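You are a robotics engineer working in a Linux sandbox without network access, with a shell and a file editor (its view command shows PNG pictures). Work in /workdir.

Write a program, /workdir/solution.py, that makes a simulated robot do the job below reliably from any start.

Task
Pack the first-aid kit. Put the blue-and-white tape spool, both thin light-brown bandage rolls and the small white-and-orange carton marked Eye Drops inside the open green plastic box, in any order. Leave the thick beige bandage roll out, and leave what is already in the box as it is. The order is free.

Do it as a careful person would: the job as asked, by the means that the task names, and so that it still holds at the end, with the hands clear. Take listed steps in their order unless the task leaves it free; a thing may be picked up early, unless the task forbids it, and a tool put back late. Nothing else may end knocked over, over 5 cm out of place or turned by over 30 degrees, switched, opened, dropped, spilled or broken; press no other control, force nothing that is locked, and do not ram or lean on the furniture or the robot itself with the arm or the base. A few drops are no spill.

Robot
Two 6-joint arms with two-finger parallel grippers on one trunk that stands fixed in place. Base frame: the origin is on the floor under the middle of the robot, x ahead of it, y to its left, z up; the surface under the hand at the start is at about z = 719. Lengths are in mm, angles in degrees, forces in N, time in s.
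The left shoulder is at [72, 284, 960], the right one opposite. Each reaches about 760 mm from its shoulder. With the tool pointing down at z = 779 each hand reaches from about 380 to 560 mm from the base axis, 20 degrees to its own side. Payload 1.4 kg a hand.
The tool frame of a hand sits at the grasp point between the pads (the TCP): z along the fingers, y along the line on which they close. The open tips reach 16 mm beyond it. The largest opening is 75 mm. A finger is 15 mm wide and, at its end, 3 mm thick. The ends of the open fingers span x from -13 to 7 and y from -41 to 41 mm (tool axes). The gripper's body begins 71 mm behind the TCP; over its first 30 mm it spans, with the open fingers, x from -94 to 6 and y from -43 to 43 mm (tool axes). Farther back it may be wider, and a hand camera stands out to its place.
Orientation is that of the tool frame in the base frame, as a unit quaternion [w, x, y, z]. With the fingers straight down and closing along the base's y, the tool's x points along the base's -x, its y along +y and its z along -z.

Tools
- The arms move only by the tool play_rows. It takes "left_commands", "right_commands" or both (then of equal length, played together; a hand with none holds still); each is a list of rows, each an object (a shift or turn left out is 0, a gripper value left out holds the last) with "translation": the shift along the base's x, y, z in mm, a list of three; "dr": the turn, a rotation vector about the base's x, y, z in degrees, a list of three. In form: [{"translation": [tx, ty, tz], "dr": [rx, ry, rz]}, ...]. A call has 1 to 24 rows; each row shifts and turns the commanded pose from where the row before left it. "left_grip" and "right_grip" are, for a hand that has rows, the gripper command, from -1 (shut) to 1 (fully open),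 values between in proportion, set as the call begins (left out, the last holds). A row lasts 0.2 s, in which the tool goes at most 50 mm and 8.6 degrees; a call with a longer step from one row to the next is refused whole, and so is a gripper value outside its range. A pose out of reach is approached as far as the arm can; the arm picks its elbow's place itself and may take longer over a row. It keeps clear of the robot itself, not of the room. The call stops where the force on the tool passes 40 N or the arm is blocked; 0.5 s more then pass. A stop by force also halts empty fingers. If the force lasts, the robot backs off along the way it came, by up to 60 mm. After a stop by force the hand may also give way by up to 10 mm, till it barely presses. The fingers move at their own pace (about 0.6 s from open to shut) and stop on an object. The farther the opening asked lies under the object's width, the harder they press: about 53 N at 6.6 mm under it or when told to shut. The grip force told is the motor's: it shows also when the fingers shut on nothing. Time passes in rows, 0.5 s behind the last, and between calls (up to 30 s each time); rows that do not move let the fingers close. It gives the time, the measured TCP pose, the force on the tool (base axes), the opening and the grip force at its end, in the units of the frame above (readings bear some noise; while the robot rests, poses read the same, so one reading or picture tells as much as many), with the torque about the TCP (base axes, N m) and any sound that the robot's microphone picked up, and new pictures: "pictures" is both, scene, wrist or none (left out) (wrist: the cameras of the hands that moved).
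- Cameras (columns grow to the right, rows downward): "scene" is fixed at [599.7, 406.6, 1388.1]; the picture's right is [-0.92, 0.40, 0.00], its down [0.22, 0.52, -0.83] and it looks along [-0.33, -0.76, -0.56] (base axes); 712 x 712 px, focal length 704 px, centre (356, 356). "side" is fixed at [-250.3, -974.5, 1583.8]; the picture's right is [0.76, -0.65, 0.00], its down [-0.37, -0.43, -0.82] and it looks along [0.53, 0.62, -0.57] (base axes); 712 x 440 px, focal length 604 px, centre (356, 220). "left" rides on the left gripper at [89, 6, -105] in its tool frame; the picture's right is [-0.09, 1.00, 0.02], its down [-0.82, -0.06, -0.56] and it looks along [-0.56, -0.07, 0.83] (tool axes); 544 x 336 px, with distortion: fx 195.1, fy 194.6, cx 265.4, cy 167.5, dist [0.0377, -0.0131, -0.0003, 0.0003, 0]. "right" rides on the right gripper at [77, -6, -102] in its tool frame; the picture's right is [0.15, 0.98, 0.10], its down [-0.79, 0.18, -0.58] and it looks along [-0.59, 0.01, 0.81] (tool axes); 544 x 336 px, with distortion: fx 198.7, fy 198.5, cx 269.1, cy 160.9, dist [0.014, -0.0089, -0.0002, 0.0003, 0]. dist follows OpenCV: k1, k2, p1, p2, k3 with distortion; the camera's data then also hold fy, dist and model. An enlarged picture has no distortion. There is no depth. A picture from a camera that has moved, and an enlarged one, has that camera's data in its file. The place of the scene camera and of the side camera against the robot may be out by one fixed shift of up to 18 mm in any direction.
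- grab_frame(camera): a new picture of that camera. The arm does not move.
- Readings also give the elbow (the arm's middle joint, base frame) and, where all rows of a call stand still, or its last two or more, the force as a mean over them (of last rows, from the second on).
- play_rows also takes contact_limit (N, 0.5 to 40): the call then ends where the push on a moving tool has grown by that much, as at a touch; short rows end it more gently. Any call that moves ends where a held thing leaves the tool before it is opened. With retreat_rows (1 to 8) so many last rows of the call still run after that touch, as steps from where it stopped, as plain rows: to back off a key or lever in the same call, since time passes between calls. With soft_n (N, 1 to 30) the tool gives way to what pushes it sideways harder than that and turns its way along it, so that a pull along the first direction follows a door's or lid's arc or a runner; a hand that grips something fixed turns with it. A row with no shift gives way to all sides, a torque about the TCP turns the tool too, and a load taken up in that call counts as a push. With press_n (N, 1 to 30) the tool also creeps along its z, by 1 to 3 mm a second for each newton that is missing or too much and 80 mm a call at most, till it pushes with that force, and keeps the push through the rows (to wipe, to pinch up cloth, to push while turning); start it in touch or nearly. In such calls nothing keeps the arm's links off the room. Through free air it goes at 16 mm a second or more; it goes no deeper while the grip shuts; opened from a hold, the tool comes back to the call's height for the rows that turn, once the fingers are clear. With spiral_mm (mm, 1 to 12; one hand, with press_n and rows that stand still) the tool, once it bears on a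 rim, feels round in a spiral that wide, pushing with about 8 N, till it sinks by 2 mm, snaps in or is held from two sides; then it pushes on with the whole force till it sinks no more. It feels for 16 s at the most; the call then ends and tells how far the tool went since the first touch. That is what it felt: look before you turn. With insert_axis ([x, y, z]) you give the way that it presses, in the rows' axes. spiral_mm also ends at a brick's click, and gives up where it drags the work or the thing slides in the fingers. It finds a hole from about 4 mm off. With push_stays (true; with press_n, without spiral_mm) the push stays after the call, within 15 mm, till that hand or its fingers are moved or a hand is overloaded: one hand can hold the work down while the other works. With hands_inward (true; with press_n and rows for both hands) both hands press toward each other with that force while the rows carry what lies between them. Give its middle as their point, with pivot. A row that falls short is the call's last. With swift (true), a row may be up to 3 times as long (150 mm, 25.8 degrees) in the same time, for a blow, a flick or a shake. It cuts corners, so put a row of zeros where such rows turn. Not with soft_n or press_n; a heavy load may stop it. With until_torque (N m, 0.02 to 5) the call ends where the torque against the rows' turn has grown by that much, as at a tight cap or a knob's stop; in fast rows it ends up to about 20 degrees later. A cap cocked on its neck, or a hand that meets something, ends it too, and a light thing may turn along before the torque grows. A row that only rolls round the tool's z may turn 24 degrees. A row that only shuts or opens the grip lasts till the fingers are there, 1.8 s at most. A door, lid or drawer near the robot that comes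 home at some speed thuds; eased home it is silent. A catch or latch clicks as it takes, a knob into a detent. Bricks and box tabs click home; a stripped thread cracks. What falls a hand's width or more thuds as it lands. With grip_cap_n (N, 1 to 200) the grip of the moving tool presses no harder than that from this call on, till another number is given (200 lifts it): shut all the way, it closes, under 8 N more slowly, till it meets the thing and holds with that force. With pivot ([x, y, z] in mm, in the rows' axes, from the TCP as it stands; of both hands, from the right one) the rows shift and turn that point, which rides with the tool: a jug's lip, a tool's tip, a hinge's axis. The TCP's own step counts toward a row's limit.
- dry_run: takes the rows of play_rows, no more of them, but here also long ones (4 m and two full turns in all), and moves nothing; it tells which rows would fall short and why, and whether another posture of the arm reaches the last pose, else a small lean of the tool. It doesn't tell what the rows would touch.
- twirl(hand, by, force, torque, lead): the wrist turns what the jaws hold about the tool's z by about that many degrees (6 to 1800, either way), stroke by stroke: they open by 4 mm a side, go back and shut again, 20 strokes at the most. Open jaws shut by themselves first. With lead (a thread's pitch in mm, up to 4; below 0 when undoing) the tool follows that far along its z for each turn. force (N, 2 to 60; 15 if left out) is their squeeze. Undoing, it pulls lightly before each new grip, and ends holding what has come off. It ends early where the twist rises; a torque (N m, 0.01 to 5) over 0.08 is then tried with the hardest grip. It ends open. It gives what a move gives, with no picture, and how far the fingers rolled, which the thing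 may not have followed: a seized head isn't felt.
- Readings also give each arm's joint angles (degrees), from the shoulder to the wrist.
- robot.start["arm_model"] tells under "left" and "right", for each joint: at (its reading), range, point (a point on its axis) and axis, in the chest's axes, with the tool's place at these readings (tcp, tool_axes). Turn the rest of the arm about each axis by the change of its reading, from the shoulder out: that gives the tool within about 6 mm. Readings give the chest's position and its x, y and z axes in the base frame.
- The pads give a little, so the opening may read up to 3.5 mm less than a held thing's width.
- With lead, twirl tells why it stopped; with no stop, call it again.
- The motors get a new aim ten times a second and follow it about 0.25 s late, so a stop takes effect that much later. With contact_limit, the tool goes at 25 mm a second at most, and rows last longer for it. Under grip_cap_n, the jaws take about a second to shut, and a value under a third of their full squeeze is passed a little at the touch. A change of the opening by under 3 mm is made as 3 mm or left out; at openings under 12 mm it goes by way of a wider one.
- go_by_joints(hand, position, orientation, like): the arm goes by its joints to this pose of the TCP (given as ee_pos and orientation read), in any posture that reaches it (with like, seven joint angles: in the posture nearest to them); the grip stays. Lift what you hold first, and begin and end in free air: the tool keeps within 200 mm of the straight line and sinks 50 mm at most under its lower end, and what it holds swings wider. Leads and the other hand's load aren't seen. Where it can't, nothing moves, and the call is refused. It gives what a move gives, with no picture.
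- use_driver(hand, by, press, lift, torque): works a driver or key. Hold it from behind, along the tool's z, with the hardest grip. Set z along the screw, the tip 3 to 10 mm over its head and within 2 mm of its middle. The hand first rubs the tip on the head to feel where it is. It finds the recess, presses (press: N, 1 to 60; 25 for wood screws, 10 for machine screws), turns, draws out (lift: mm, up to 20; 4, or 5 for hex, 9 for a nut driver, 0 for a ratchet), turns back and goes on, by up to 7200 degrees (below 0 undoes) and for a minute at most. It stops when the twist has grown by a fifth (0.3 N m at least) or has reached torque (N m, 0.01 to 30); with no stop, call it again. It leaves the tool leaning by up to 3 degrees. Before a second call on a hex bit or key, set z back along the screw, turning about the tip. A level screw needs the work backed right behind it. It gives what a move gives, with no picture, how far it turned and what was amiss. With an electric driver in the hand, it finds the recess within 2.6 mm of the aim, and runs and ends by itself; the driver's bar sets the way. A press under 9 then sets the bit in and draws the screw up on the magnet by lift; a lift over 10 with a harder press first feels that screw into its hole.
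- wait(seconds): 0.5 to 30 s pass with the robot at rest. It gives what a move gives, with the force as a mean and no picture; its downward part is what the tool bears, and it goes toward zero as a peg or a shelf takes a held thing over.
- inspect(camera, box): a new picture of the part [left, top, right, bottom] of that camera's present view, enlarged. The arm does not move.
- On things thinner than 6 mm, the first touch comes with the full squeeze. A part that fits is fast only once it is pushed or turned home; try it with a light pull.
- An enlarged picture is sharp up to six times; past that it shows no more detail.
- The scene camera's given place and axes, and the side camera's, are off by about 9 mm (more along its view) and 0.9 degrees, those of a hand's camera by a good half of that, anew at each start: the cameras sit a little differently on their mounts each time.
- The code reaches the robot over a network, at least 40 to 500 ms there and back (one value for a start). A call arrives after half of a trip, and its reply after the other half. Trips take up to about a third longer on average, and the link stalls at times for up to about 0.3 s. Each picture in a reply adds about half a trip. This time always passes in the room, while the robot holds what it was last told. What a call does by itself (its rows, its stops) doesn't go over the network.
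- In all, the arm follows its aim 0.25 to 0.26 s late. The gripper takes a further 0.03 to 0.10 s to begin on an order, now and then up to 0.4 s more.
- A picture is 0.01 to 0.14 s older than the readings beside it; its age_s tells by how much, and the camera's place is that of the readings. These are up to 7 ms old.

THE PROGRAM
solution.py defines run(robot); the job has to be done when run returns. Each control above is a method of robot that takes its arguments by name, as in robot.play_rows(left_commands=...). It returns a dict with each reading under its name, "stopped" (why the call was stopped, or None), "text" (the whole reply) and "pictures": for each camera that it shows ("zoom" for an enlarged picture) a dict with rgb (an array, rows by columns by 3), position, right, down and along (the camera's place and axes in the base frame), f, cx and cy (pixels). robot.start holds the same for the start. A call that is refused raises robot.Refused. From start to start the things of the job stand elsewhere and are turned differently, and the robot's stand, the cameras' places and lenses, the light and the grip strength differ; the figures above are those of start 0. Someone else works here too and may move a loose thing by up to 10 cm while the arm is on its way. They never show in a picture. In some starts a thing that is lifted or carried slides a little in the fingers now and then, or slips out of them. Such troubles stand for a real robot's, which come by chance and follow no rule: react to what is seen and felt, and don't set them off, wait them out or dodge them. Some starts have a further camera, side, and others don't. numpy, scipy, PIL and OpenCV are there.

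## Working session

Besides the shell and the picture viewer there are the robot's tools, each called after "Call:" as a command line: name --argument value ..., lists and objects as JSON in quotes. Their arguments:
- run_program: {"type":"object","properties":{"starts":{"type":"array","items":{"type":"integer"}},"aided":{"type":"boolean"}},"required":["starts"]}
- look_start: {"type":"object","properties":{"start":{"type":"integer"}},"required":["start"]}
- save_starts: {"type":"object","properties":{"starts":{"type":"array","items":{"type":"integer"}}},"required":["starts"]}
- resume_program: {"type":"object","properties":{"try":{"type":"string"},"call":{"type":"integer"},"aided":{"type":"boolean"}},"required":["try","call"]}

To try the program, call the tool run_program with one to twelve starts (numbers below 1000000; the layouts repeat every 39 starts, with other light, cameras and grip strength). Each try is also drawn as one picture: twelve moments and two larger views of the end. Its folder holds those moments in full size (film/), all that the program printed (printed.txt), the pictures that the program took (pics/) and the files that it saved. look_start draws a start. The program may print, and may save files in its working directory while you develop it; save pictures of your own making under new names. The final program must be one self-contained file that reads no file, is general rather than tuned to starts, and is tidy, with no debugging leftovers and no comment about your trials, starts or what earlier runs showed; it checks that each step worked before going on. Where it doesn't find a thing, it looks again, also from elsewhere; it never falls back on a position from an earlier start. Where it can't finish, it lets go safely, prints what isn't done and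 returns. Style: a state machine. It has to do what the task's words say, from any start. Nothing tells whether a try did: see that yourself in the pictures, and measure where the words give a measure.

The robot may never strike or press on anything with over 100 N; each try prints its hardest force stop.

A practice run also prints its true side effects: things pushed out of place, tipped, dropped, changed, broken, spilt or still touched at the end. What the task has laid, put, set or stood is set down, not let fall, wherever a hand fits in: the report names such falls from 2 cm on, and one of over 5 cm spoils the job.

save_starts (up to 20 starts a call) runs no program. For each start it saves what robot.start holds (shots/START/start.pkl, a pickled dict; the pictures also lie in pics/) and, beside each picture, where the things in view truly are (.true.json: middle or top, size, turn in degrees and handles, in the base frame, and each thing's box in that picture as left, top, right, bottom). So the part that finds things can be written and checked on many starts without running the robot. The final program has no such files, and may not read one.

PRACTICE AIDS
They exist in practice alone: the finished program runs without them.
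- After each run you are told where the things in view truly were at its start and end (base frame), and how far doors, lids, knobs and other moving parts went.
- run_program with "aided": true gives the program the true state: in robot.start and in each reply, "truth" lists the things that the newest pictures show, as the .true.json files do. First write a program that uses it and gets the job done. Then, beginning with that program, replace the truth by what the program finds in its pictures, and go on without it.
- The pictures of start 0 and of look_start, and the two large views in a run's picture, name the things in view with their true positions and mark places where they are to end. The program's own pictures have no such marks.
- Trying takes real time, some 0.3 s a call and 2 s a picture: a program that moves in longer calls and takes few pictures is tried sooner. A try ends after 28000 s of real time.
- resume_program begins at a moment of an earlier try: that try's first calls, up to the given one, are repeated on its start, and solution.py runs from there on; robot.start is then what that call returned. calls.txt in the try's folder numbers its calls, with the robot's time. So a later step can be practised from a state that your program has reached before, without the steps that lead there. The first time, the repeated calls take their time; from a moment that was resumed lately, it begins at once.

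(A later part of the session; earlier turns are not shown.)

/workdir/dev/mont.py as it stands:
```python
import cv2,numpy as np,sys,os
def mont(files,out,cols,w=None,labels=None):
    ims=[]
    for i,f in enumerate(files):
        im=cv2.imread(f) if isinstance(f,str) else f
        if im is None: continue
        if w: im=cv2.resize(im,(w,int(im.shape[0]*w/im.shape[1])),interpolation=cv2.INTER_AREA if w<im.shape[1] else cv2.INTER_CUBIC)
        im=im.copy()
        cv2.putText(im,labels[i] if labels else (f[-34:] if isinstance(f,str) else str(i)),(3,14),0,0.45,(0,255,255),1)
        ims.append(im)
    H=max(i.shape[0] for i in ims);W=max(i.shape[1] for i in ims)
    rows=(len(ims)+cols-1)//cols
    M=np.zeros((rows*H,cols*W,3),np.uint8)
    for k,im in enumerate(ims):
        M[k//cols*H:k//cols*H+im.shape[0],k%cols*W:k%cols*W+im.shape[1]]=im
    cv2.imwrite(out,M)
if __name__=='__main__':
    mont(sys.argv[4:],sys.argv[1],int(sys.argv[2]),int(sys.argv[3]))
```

View /workdir/view/a.png

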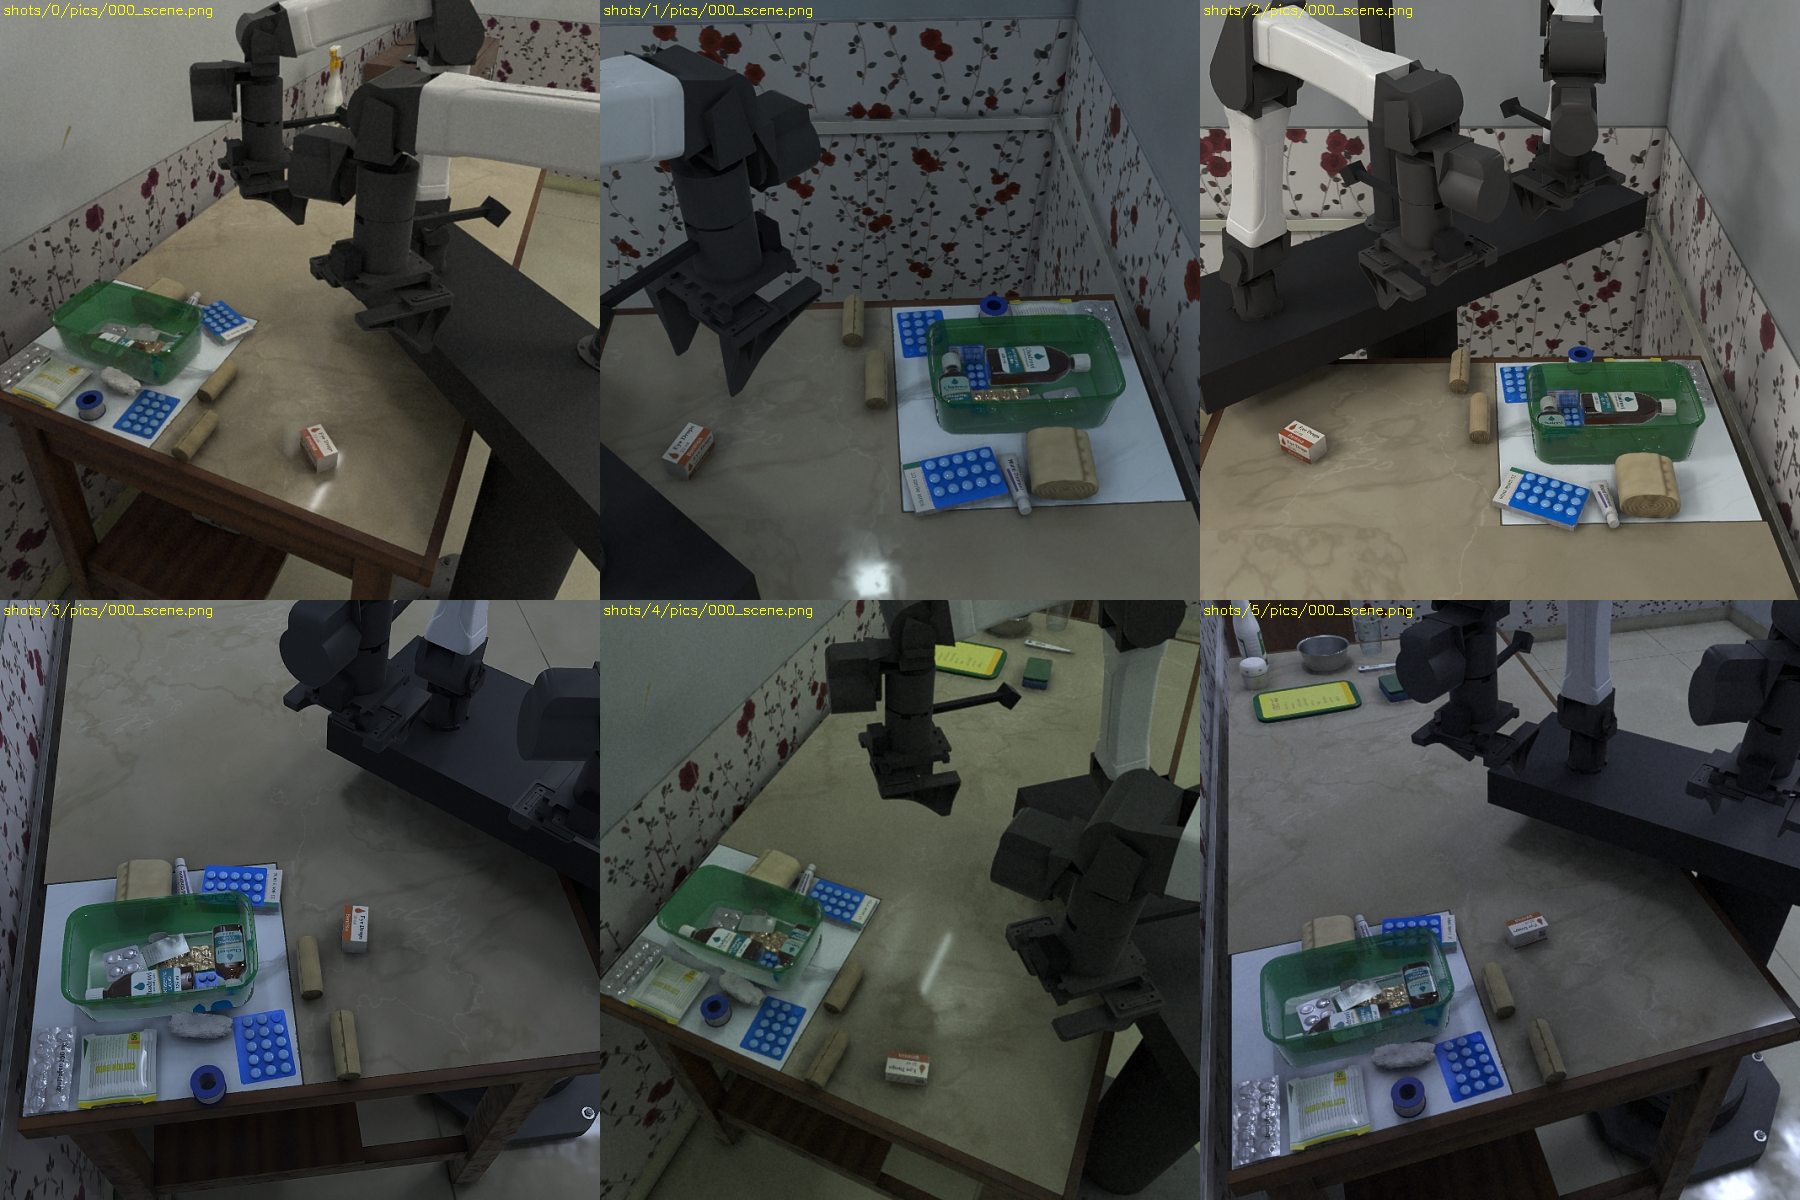

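View /workdir/view/b.png

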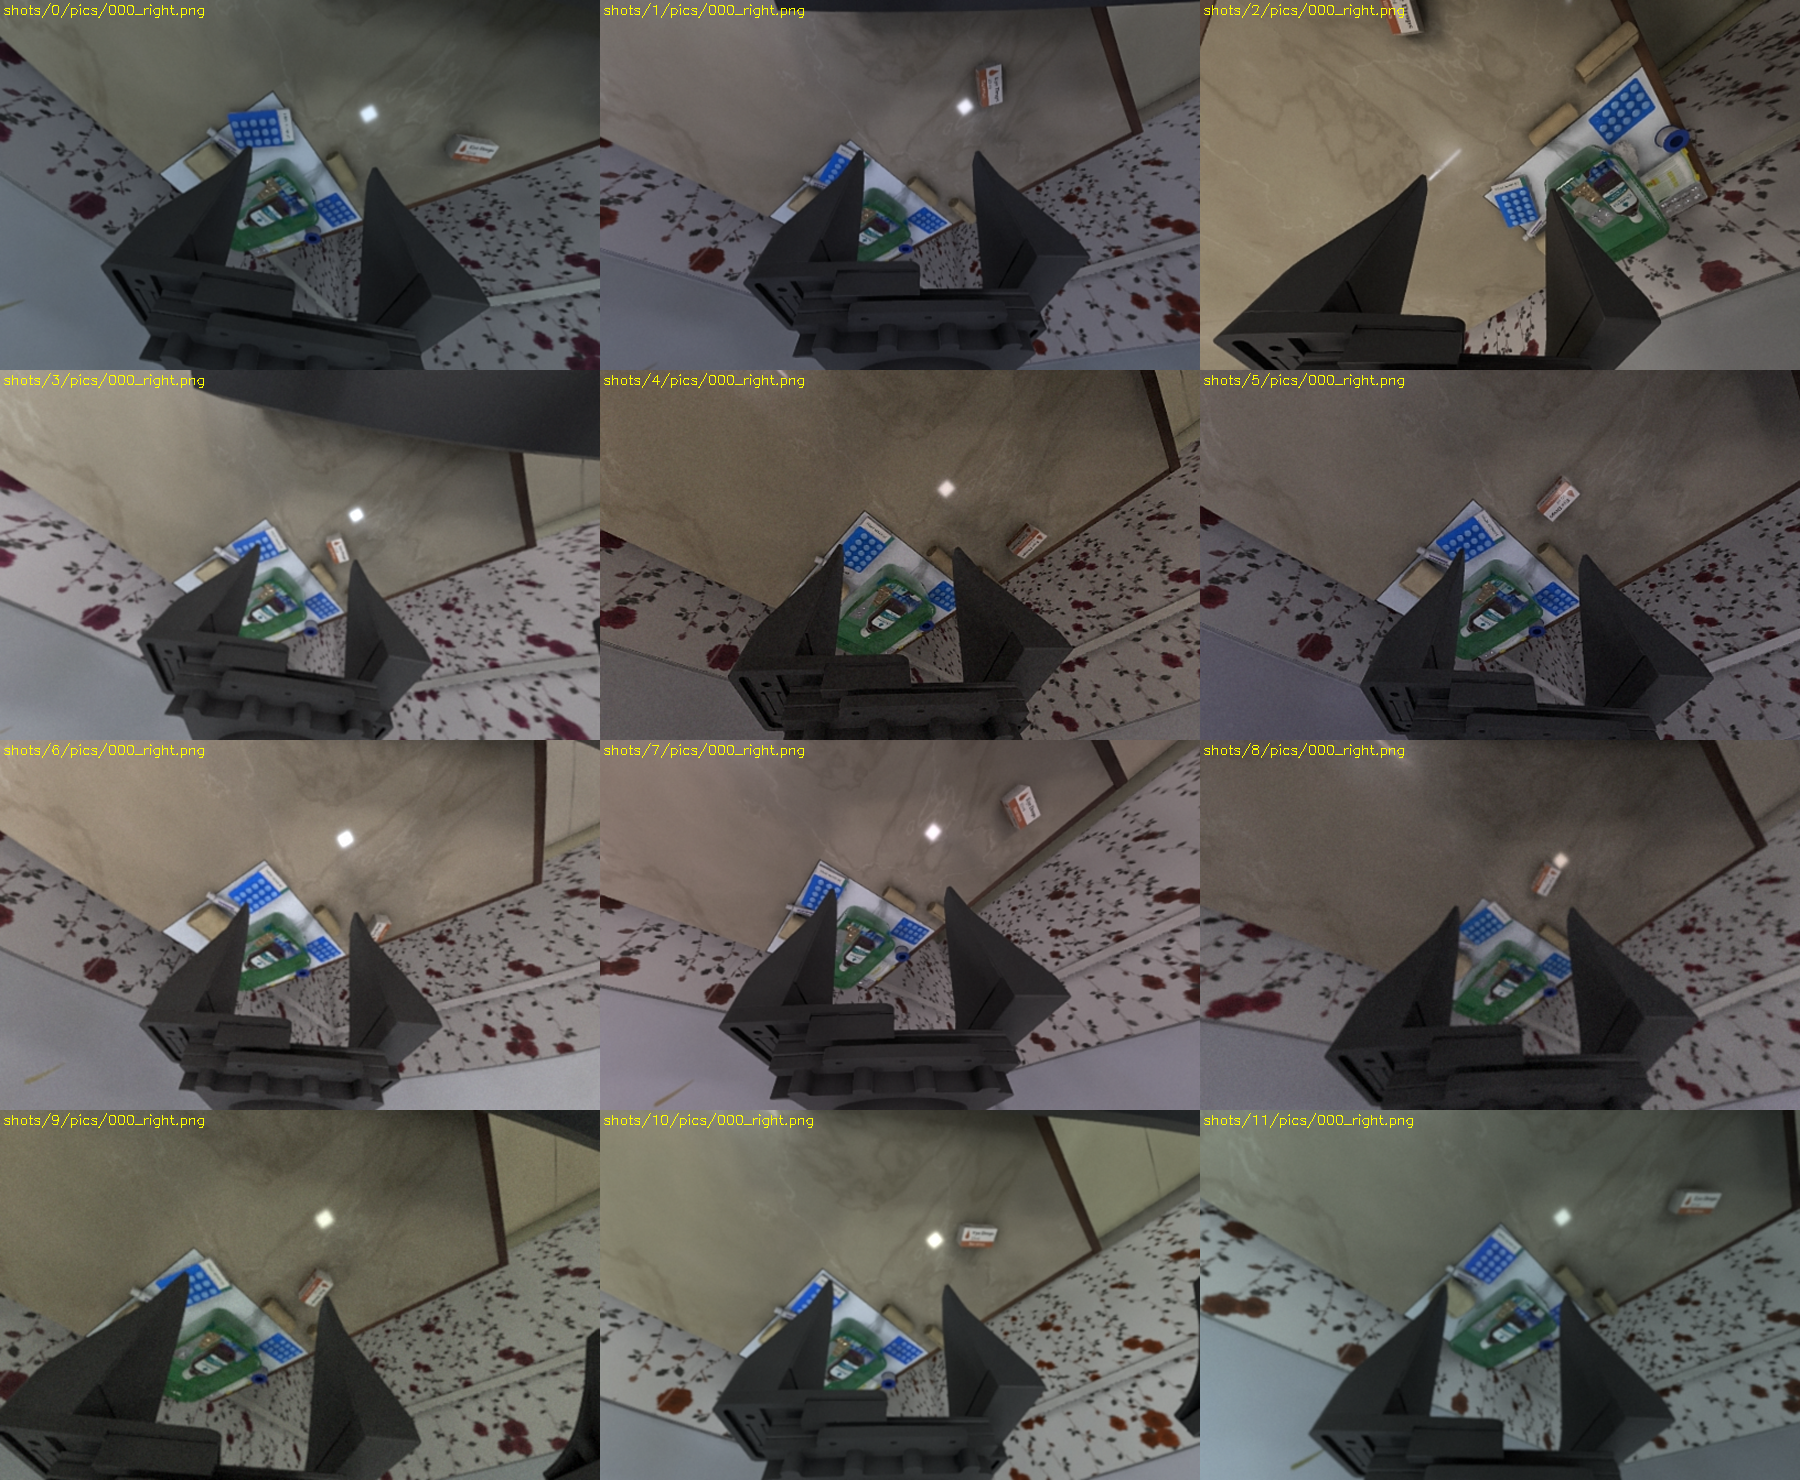

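```bash
cd /workdir; python3 dev/mont.py view/a.png 4 480 shots/{6,7,8,9,10,11,12,13,14,15,16,17}/pics/000_scene.png;  python3 dev/mont.py view/b.png 3 600 shots/{1,2,3,4,5,6,7,8,9,10,11,12}/pics/000_side.png
cat > dev/rel.py <<'E'
import pickle,json,glob,os,sys
import numpy as np, collections
D=collections.defaultdict(list)
for s in sorted(int(os.path.basename(d)) for d in glob.glob('shots/*')):
    th={}
    for f in glob.glob(f'shots/{s}/pics/*.true.json'):
        for t in json.load(open(f))['things']:
            th[(t['name'],tuple(t['centre']))]=t
    b=[t for t in th.values() if t['name']=='first-aid box'][0]
    a=np.radians(b['yaw']);R=np.array([[np.cos(a),np.sin(a),0],[-np.sin(a),np.cos(a),0],[0,0,1]])
    o=np.array(b['centre']);o[2]=b['foot_top_z'][0]
    for t in th.values():
        p=R@(np.array(t['centre'])-o)
        n=t['name']
        if n=='bandage roll': n+=str(int(p[0]>-80))
        D[n].append((s,p.round(0),(t.get('yaw',0)-b['yaw'])%360,t.get('tilt'),t.get('size'),np.array(t.get('foot_top_z',[0,0]))-o[2]))
    for nm,q in (('zRshoulder',[60,-300,960]),('zLshoulder',[60,300,960])):
        D[nm].append((s,(R@(np.array(q)-o)).round(0),0,0,0,0))
for n,v in D.items():
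    P=np.array([x[1] for x in v]);Y=np.array([x[2] for x in v])
    print(n,len(v),'mean',P.mean(0).round(),'min',P.min(0),'max',P.max(0),'yaw',Y.min(),Y.max(),v[0][3:])
for n in('tape spool','eye drop carton','zRshoulder','zLshoulder'): print(n,[tuple(int(k) for k in x[1][:2]) for x in D[n]])
E
python3 dev/rel.py
```

```text
tape spool 20 mean [-149.  -29.   13.] min [-164.  -46.   13.] max [-126.  -11.   13.] yaw 9.0 357.0 (0, [39.0, 39.0, 26.0], array([ 0., 26.]))
first-aid box 20 mean [ 0.  0. 37.] min [ 0.  0. 37.] max [ 0.  0. 37.] yaw 0.0 0.0 (0, [145.0, 237.0, 74.0], array([ 0., 74.]))
bandage roll0 20 mean [-128. -210.   13.] min [-131. -212.   12.] max [-127. -209.   13.] yaw 38.0 140.0 (None, None, array([-719., -719.]))
bandage roll1 20 mean [ -24. -183.   12.] min [ -27. -184.   11.] max [ -22. -182.   12.] yaw 38.0 140.0 (None, None, array([-719., -719.]))
eye drop carton 20 mean [ -34. -344.   15.] min [-177. -458.   15.] max [  97. -251.   15.] yaw 3.0 315.0 (0, [56.0, 32.0, 30.0], array([ 0., 30.]))
tablet strip 25 mean [ 78. -97.  11.] min [-118. -114.    2.] max [132. -85.  14.] yaw 1.0 357.0 (0, [67.0, 89.0, 5.0], array([11., 16.]))
plaster pack 20 mean [ 124. -103.    6.] min [ 119. -110.    5.] max [130. -96.   6.] yaw 0.0 357.0 (0, [66.0, 110.0, 11.0], array([ 0., 11.]))
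antiseptic bottle 21 mean [ -2. -76.  16.] min [-34. -82.  15.] max [ 1. 31. 18.] yaw 1.0 91.0 (90, [42.0, 25.0, 100.0], array([ 2., 29.]))
ointment tube 19 mean [133. -24.   6.] min [132. -25.   5.] max [134. -23.   6.] yaw 95.0 96.0 (83, [25.0, 17.0, 83.0], array([-8., 20.]))
tube cap 19 mean [172. -20.  11.] min [172. -22.  10.] max [173. -19.  11.] yaw 95.0 96.0 (83, [13.0, 13.0, 12.0], array([ 4., 18.]))
medicine spoon 18 mean [ 52. -30.   7.] min [ 52. -31.   6.] max [ 53. -30.   7.] yaw 1.0 2.0 (0, [17.0, 111.0, 7.0], array([ 3., 10.]))
bottle cap 17 mean [-44. -82.  15.] min [-45. -83.  15.] max [-42. -81.  16.] yaw 90.0 91.0 (90, [23.0, 23.0, 21.0], array([ 4., 27.]))
vitamin strip 19 mean [ 14. -22.   6.] min [ 13. -23.   6.] max [ 14. -22.   6.] yaw 0.0 1.0 (0, [38.0, 78.0, 6.0], array([3., 9.]))
short tablet strip 15 mean [-58. -62.  19.] min [-59. -62.  18.] max [-57. -61.  19.] yaw 179.0 180.0 (96, [32.0, 48.0, 4.0], array([ 3., 35.]))
crepe bandage 11 mean [124.  28.  22.] min [123.  27.  21.] max [125.  28.  22.] yaw 128.0 138.0 (None, None, array([-719., -719.]))
cut tablet strip 19 mean [-30. -50.   6.] min [-31. -50.   5.] max [-28. -49.   6.] yaw 0.0 1.0 (0, [46.0, 26.0, 5.0], array([3., 8.]))
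zRshoulder 20 mean [ 295. -463.  239.] min [-137. -505.  230.] max [ 400. -422.  248.] yaw 0 0 (0, 0, 0)
zLshoulder 20 mean [-134. -833.  239.] min [-506. -923.  230.] max [-56. -31. 248.] yaw 0 0 (0, 0, 0)
left bench drawer 3 mean [ 216. -358. -129.] min [ 215. -359. -130.] max [ 217. -357. -129.] yaw 133.0 140.0 (None, None, array([-723., -723.]))
cotton wool wad 1 mean [-84. -37.   8.] min [-84. -37.   8.] max [-84. -37.   8.] yaw 38.0 38.0 (None, None, array([-728., -728.]))
cotton bud pouch 1 mean [-126.   61.    7.] min [-126.   61.    7.] max [-126.   61.    7.] yaw 38.0 38.0 (None, None, array([-728., -728.]))
empty foil wrapper 7 mean [31.  3. 10.] min [31.  3.  9.] max [32.  3. 10.] yaw 128.0 139.0 (None, None, array([-716., -716.]))
tape spool [(-149, -36), (-142, -11), (-157, -23), (-164, -44), (-132, -29), (-148, -32), (-145, -31), (-145, -45), (-150, -42), (-149, -25), (-162, -18), (-148, -27), (-155, -29), (-129, -36), (-151, -15), (-160, -21), (-146, -14), (-157, -30), (-160, -46), (-126, -35)]
eye drop carton [(-84, -381), (80, -409), (25, -426), (26, -251), (-102, -320), (72, -257), (-105, -265), (-70, -447), (97, -276), (-8, -273), (19, -410), (-31, -420), (-71, -414), (-58, -458), (-39, -399), (-30, -293), (-157, -274), (-177, -302), (-109, -334), (38, -276)]
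zRshoulder [(259, -429), (289, -466), (-137, -504), (299, -422), (336, -479), (307, -439), (319, -460), (301, -453), (311, -505), (338, -456), (329, -477), (281, -469), (323, -475), (359, -461), (329, -452), (400, -448), (336, -426), (328, -494), (320, -477), (279, -467)]
zLshoulder [(-150, -868), (-112, -912), (-506, -31), (-125, -846), (-124, -865), (-132, -849), (-82, -906), (-145, -854), (-162, -874), (-101, -865), (-117, -879), (-165, -870), (-150, -844), (-65, -885), (-56, -912), (-73, -817), (-95, -843), (-118, -896), (-81, -923), (-115, -920)]
```

View /workdir/view/a.png

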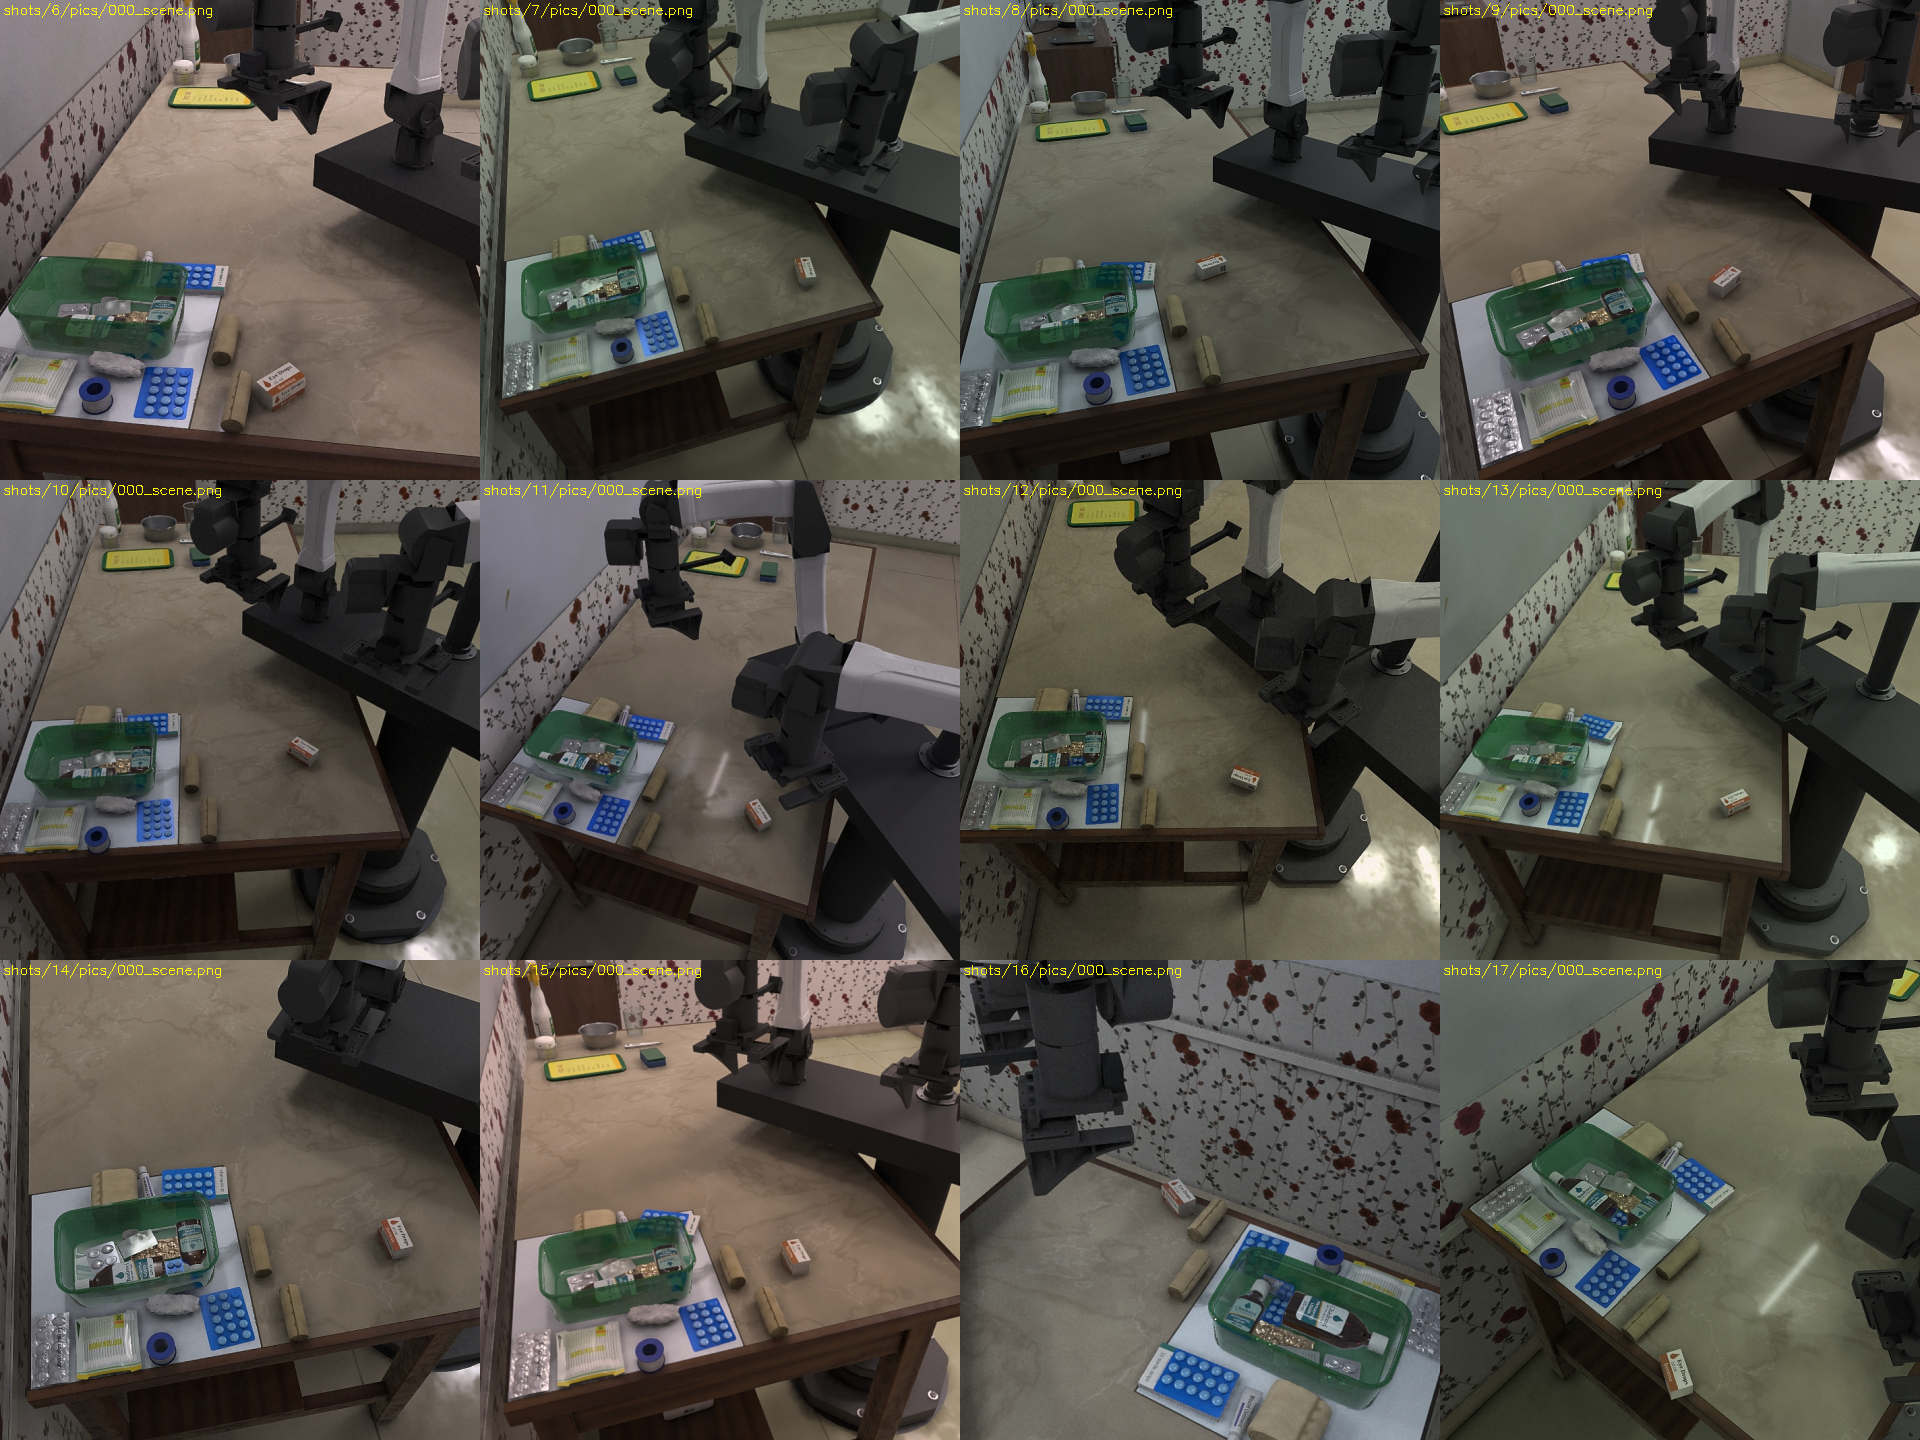

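View /workdir/view/b.png

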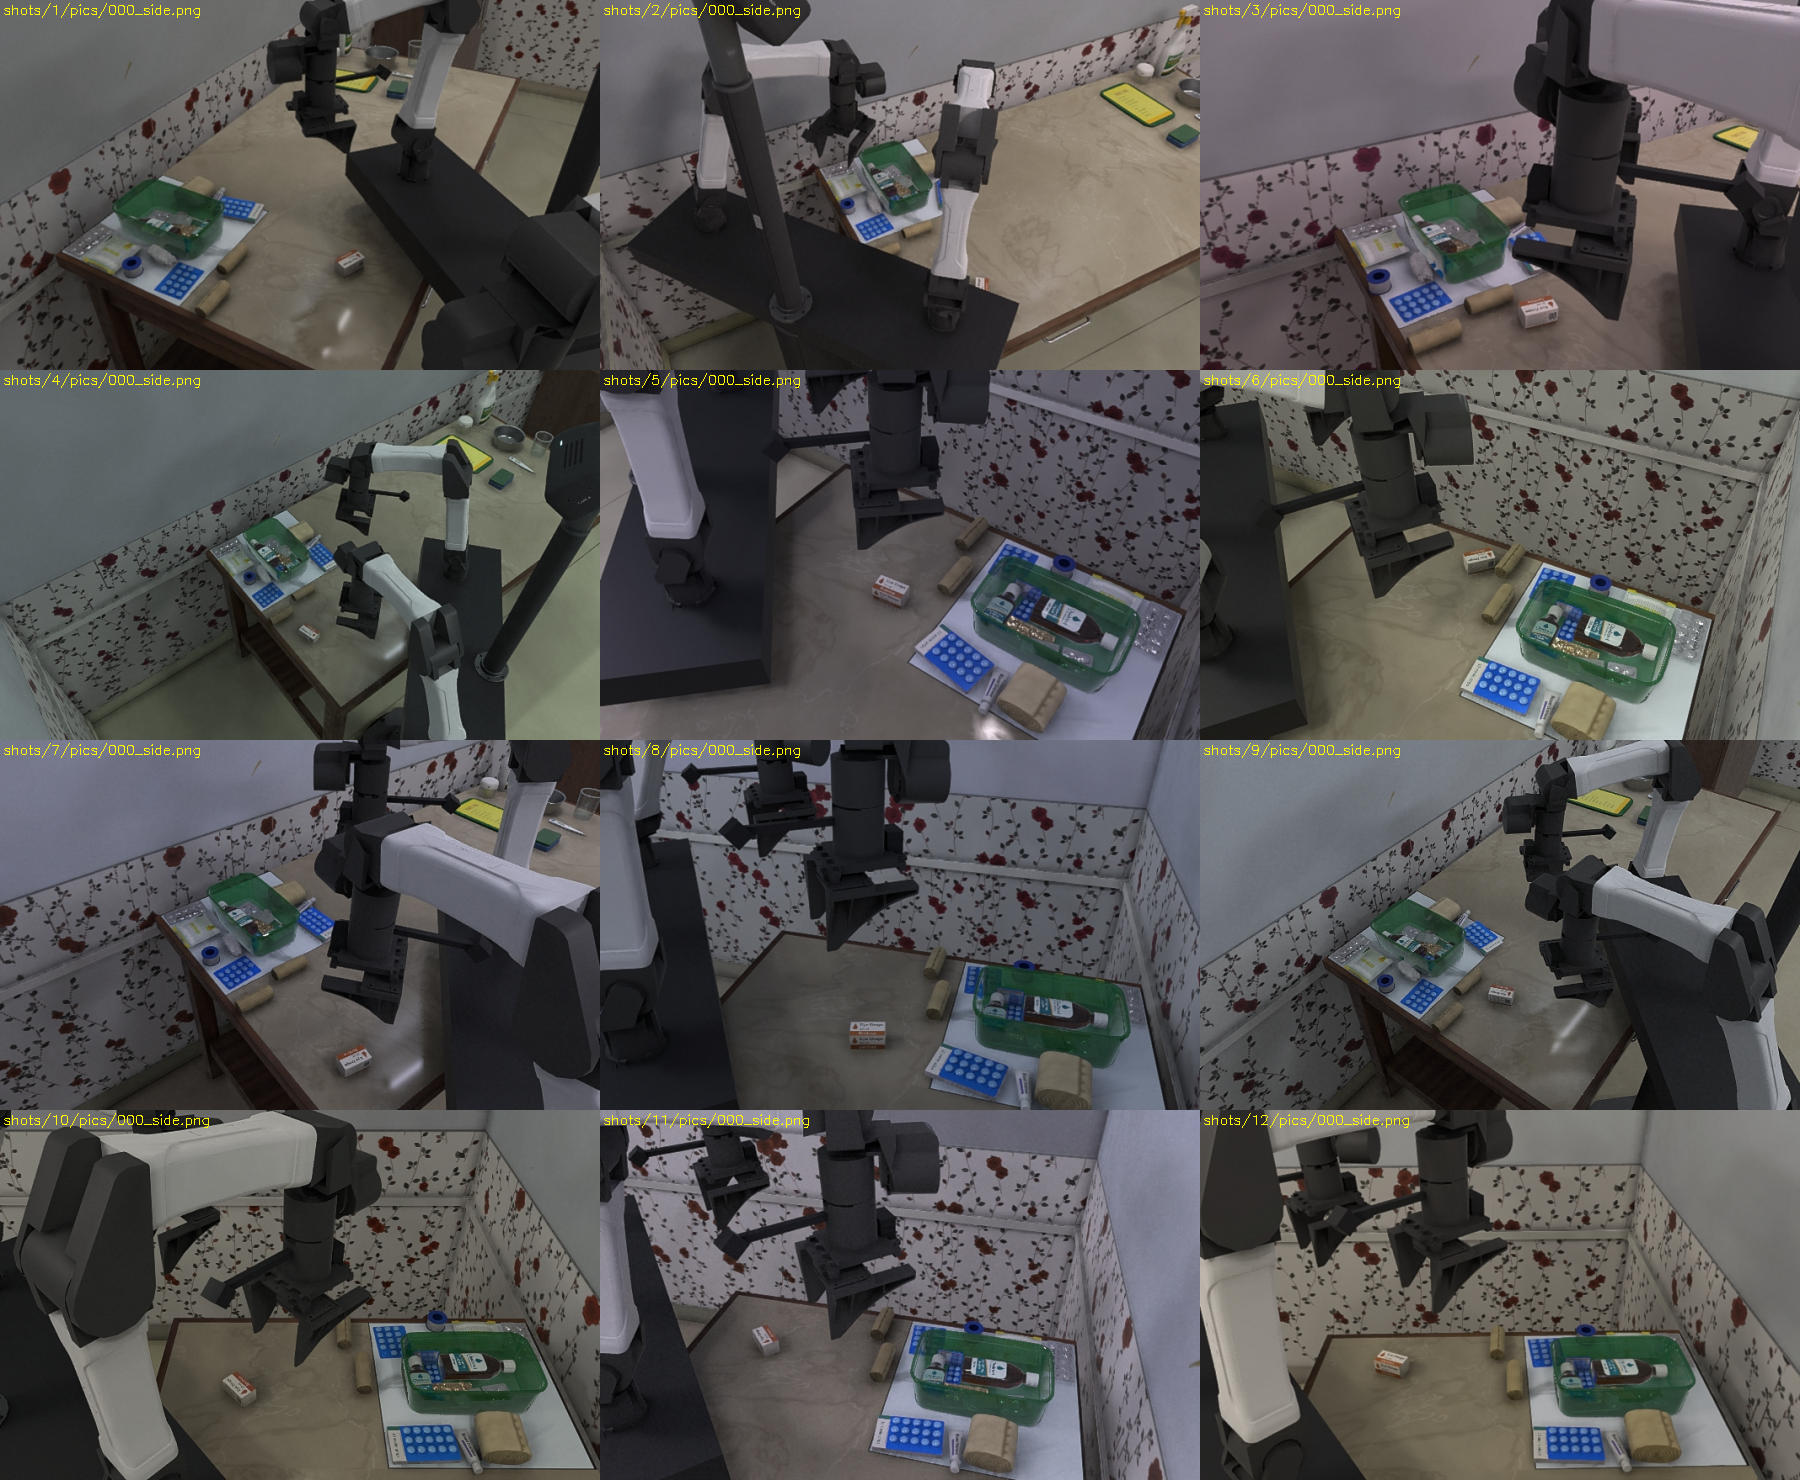

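```bash
cd /workdir; python3 - <<'E'
import pickle,glob,numpy as np
from scipy.spatial.transform import Rotation as Ro
for s in range(20):
    st=pickle.load(open(f'shots/{s}/start.pkl','rb'))
    o=''
    for h in('right','left'):
        q=st[h+'_orientation'];R=Ro.from_quat(q,scalar_first=True).as_matrix();p=st['pictures'][h]
        o+=f" {h} {(R.T@(p['position']-st[h+'_ee_pos'])).round()} {(R.T@p['along']).round(2)} f {p['f']} {p['rgb'].shape[:2]} {p['model']}"
    print(s,o)
E
cat > solution.py <<'E'
import numpy as np, pickle
from scipy.spatial.transform import Rotation as Ro
def run(robot):
    log=[]
    def show(r,tag):
        print(tag, r['t'], r['stopped'], r['right_ee_pos'], r['right_orientation'], r['right_ft_force'], r['right_opening'], r['right_gripper_force'], r['right_joint angles'])
    r=robot.inspect(camera='scene',box=[50,430,170,550]); print(r['text']); print({k:v for k,v in r['pictures']['zoom'].items() if k!='rgb'}, r['pictures']['zoom']['rgb'].shape)
    r=robot.inspect(camera='side',box=[410,220,570,340]); print(r['pictures']['zoom']['rgb'].shape)
    r=robot.inspect(camera='right',box=[190,90,370,210]); print(r['text']);print({k:v for k,v in r['pictures']['zoom'].items() if k!='rgb'}, r['pictures']['zoom']['rgb'].shape)
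    r=robot.inspect(camera='right',box=[0,0,544,336]); print({k:v for k,v in r['pictures']['zoom'].items() if k!='rgb'}, r['pictures']['zoom']['rgb'].shape)
    r=robot.inspect(camera='side',box=[290,60,470,250]); log.append(r)
    r=robot.play_rows(right_commands=[{'translation':[0,0,0]}]*2); print(r['text']); show(r,'still')
    for i in range(3):
        r=robot.play_rows(right_commands=[{'translation':[0,0,0]}]*2); show(r,'still')
    r=robot.play_rows(right_commands=[{'translation':[30,0,-20]}]*5); show(r,'+150,0,-100')
    for i in range(2):
        r=robot.play_rows(right_commands=[{'translation':[0,0,0]}]*2); show(r,'still')
    for d in ([2,0,0],)*4+([-2,0,0],)*4+([0,2,0],)*4+([0,-2,0],)*4+([0,0,2],)*4+([0,0,-2],)*4:
        r=robot.play_rows(right_commands=[{'translation':d}]); show(r,str(d))
    r=robot.dry_run(right_commands=[{'translation':[100,0,0]}]*4); print(r)
    for k in range(3):
        r=robot.play_rows(right_commands=[{'dr':[0,0,7.5]}]*4); show(r,'yaw')
        log.append(r)
        r=robot.inspect(camera='side',box=[330,90,570,330]); log.append(r)
        r=robot.inspect(camera='scene',box=[60,100,360,400]); log.append(r)
    for g in (0,-0.5,-1,1):
        r=robot.play_rows(right_commands=[{}],right_grip=g,pictures='wrist'); show(r,'grip %s'%g); log.append(r)
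    print(r['text'])
    pickle.dump(log,open('log.pkl','wb'))
E
```

```text
0  right [  77.   -6. -102.] [-0.59  0.01  0.81] f 198.7 (336, 544) radial left [  89.    7. -104.] [-0.56 -0.07  0.83] f 195.1 (336, 544) radial
1  right [  82.   -7. -104.] [-0.62  0.02  0.78] f 192.0 (336, 544) radial left [ 84.  11. -98.] [-0.67 -0.06  0.74] f 197.3 (336, 544) radial
2  right [  90.   -3. -105.] [-0.54  0.09  0.83] f 199.8 (336, 544) radial left [  78.   12. -103.] [-0.68 -0.02  0.74] f 189.2 (336, 544) radial
3  right [  82.   -3. -102.] [-0.54  0.03  0.84] f 172.6 (336, 544) radial left [  79.   10. -100.] [-0.64 -0.11  0.76] f 188.7 (336, 544) radial
4  right [ 80. -13. -99.] [-0.56  0.07  0.82] f 197.1 (336, 544) radial left [  78.   14. -102.] [-0.66 -0.13  0.74] f 211.8 (336, 544) radial
5  right [  84.  -11. -101.] [-0.61  0.01  0.79] f 208.0 (336, 544) radial left [  85.   10. -105.] [-0.6   0.01  0.8 ] f 209.7 (336, 544) radial
6  right [  87.   -3. -105.] [-0.64  0.03  0.77] f 190.3 (336, 544) radial left [  86.    9. -106.] [-0.58 -0.02  0.81] f 211.7 (336, 544) radial
7  right [  85.   -3. -101.] [-0.65 -0.    0.76] f 181.5 (336, 544) radial left [  87.    3. -103.] [-0.55 -0.12  0.82] f 167.5 (336, 544) radial
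8  right [  84.   -8. -104.] [-0.57  0.07  0.82] f 183.9 (336, 544) radial left [  86.    9. -105.] [-0.67 -0.06  0.74] f 188.8 (336, 544) radial
9  right [ 81.  -1. -99.] [-0.6   0.12  0.79] f 219.2 (336, 544) radial left [  79.   15. -104.] [-0.63 -0.08  0.77] f 186.4 (336, 544) radial
10  right [  78.   -3. -103.] [-0.61  0.07  0.79] f 203.4 (336, 544) radial left [  80.    2. -102.] [-0.66 -0.11  0.75] f 180.1 (336, 544) radial
11  right [  84.  -10. -104.] [-0.61  0.09  0.79] f 194.4 (336, 544) radial left [  76.   12. -102.] [-0.63 -0.1   0.77] f 178.3 (336, 544) radial
12  right [  80.  -10. -102.] [-0.66  0.13  0.74] f 168.9 (336, 544) radial left [  82.   13. -100.] [-0.58 -0.1   0.81] f 210.1 (336, 544) radial
13  right [  88.   -5. -104.] [-0.62  0.11  0.78] f 210.7 (336, 544) radial left [  81.    9. -103.] [-0.57  0.    0.82] f 194.2 (336, 544) radial
14  right [  88.   -4. -104.] [-0.64  0.05  0.77] f 187.5 (336, 544) radial left [  81.   11. -102.] [-0.61 -0.03  0.79] f 219.1 (336, 544) radial
15  right [  85.   -5. -102.] [-0.63  0.02  0.78] f 192.2 (336, 544) radial left [  84.    3. -101.] [-0.57 -0.06  0.82] f 186.9 (336, 544) radial
16  right [  82.   -9. -105.] [-0.61  0.13  0.78] f 197.1 (336, 544) radial left [  85.   15. -102.] [-0.56 -0.07  0.82] f 196.5 (336, 544) radial
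17  right [  76.  -13. -101.] [-0.59  0.06  0.8 ] f 221.8 (336, 544) radial left [  87.    5. -105.] [-0.67 -0.1   0.73] f 198.1 (336, 544) radial
18  right [  86.  -14. -105.] [-0.65  0.05  0.76] f 190.9 (336, 544) radial left [ 80.   4. -99.] [-0.59 -0.04  0.81] f 184.3 (336, 544) radial
19  right [  88.  -12. -105.] [-0.6  0.   0.8] f 166.5 (336, 544) radial left [  76.   13. -101.] [-0.65 -0.06  0.76] f 201.4 (336, 544) radial
```

Call:
run_program --starts '[0]' --aided true

```text
start 0: the program ran to its end; ended at 53 s after 50 calls; force stops 0; side effects: none; picture: runs/002_start0/film.png
truly, at the start (base frame, mm): tape spool middle [626.0, -309.0, 732.0], turned -93.0 degrees; first-aid box middle [542.0, -437.0, 756.0], turned -137.0 degrees; bandage roll middle [492.0, -195.0, 732.0]; bandage roll middle [434.0, -286.0, 731.0]; eye drop carton middle [343.0, -101.0, 734.0], turned 91.0 degrees; tablet strip middle [382.0, -457.0, 733.0], turned -164.0 degrees; plaster pack middle [380.0, -447.0, 725.0], turned -165.0 degrees; antiseptic bottle middle [486.0, -377.0, 735.0], turned -47.0 degrees; ointment tube middle [428.0, -510.0, 725.0], turned -41.0 degrees; tube cap middle [402.0, -540.0, 730.0], turned -41.0 degrees; medicine spoon middle [483.0, -450.0, 726.0], turned -135.0 degrees; bottle cap middle [518.0, -347.0, 735.0], turned -47.0 degrees; vitamin strip middle [517.0, -430.0, 725.0], turned -136.0 degrees; short tablet strip middle [542.0, -352.0, 738.0], turned 43.0 degrees; crepe bandage middle [471.0, -541.0, 741.0]; cut tablet strip middle [530.0, -380.0, 725.0], turned -137.0 degrees
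truly, at the end (base frame, mm): tape spool middle [626.0, -309.0, 732.0], turned -93.0 degrees; first-aid box middle [542.0, -437.0, 756.0], turned -137.0 degrees; bandage roll middle [492.0, -195.0, 732.0]; bandage roll middle [434.0, -286.0, 731.0]; eye drop carton middle [343.0, -101.0, 734.0], turned 91.0 degrees; antiseptic bottle middle [486.0, -377.0, 735.0], turned -47.0 degrees; bottle cap middle [518.0, -347.0, 735.0], turned -47.0 degrees; short tablet strip middle [542.0, -352.0, 738.0], turned 43.0 degrees; tablet strip middle [382.0, -457.0, 733.0], turned -164.0 degrees; cut tablet strip middle [530.0, -380.0, 725.0], turned -137.0 degrees; plaster pack middle [380.0, -447.0, 725.0], turned -165.0 degrees; medicine spoon middle [483.0, -450.0, 726.0], turned -135.0 degrees; vitamin strip middle [517.0, -430.0, 725.0], turned -136.0 degrees; empty foil wrapper middle [521.0, -460.0, 729.0], its own corners [[504.0, -432.0, 728.0], [488.0, -459.0, 729.0], [539.0, -488.0, 728.0], [554.0, -461.0, 727.0]], 100% lying open; cotton wool wad middle [577.0, -352.0, 728.0]; tablet strip middle [549.0, -274.0, 722.0], turned -43.0 degrees
722.0, 729.0]}, {'name': 'empty foil wrapper', 'centre': [521.0, -460.0, 729.0], 'corners': [[539.0, -488.0, 728.0], [554.0, -461.0, 727.0], [504.0, -432.0, 728.0], [488.0, -459.0, 729.0]], 'top_z': 729.0, 'own_corners': [[504.0, -432.0, 728.0], [488.0, -459.0, 729.0], [539.0, -488.0, 728.0], [554.0, -461.0, 727.0]], 'lies_open': 1.0}, {'name': 'cotton wool wad', 'centre': [577.0, -352.0, 728.0], 'corners': [[603.0, -374.0, 725.0], [567.0, -318.0, 725.0], [553.0, -327.0, 736.0], [587.0, -385.0, 725.0]], 'top_z': 740.0}, {'name': 'tablet strip', 'centre': [549.0, -274.0, 722.0], 'size': [67.0, 89.0, 5.0], 'yaw': -43.0, 'tilt': 0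, 'foot_top_z': [719.0, 724.0]}], 'pictures': {}}
yaw 39.4 None [432.3, -357.7, 878.7] [-0.006, -0.259, 0.966, 0.007] [5.4, -1.6, -0.1] 74.9 0.0 [-5.2, 34.8, 0.0, 82.3, 63.9, 89.5, -35.2]
yaw 42.1 None [433.0, -357.2, 879.8] [-0.005, -0.5, 0.866, 0.007] [4.7, -1.7, 0.9] 74.9 0.1 [-2.9, 31.0, 0.0, 88.0, 61.9, 89.6, -62.9]
yaw 44.8 None [432.5, -357.1, 879.7] [-0.005, -0.706, 0.708, 0.009] [5.2, -0.4, -0.4] 74.9 0.1 [-2.2, 26.3, 0.0, 95.1, 59.7, 89.7, -92.1]
grip 0 47.1 None [432.5, -357.3, 879.6] [-0.004, -0.707, 0.707, 0.009] [2.1, -0.1, -0.9] 38.0 0.1 [-2.2, 26.3, 0.0, 95.1, 59.7, 89.7, -92.2]
grip -0.5 48.6 None [432.6, -357.2, 879.6] [0.004, 0.708, -0.706, -0.009] [4.2, -0.6, -0.7] 19.0 0.0 [-2.2, 26.3, 0.0, 95.1, 59.7, 89.7, -92.3]
grip -1 50.0 None [432.7, -357.2, 879.6] [0.004, 0.708, -0.706, -0.009] [3.3, -0.5, 0.2] 0.0 40.6 [-2.2, 26.3, 0.0, 95.1, 59.7, 89.7, -92.4]
grip 1 52.5 None [432.5, -357.5, 879.4] [0.005, 0.708, -0.706, -0.01] [-0.4, 0.2, -0.6] 74.9 0.0 [-2.2, 26.4, 0.0, 95.1, 59.7, 89.7, -92.4]
t: 52.5
left_ee_pos: [268.6, -40.8, 985.8]
left_orientation: [0.0, 0.002, 1.0, -0.007]
left_ft_force: [-0.3, 0.3, -0.1]
left_mean force: [-0.47, 0.16, -0.08]
left_ft_torque: [-0.02, 0.02, -0.01]
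left_opening: 74.9
left_gripper_force: 0.0
left_joint angles: [53.3, 35.9, 0.0, 56.0, 87.4, 89.5, 53.1]
left_elbow: [164.2, 160.1, 1173.9]
right_ee_pos: [432.5, -357.5, 879.4]
right_orientation: [0.005, 0.708, -0.706, -0.01]
right_ft_force: [-0.4, 0.2, -0.6]
right_mean force: [-1.53, -0.22, -0.35]
right_ft_torque: [0.0, 0.02, 0.01]
right_opening: 74.9
right_gripper_force: 0.0
right_joint angles: [-2.2, 26.4, 0.0, 95.1, 59.7, 89.7, -92.4]
right_elbow: [197.1, -305.0, 1197.1]
right joints allow a turn about the tool's z of: [220.0, -20.0]
chest position: [-0.2, -0.0, 960.0]
chest axes: [[1.0, 0.0, 0.0], [0.0, 1.0, 0.0], [0.0, 0.0, 1.0]]
```

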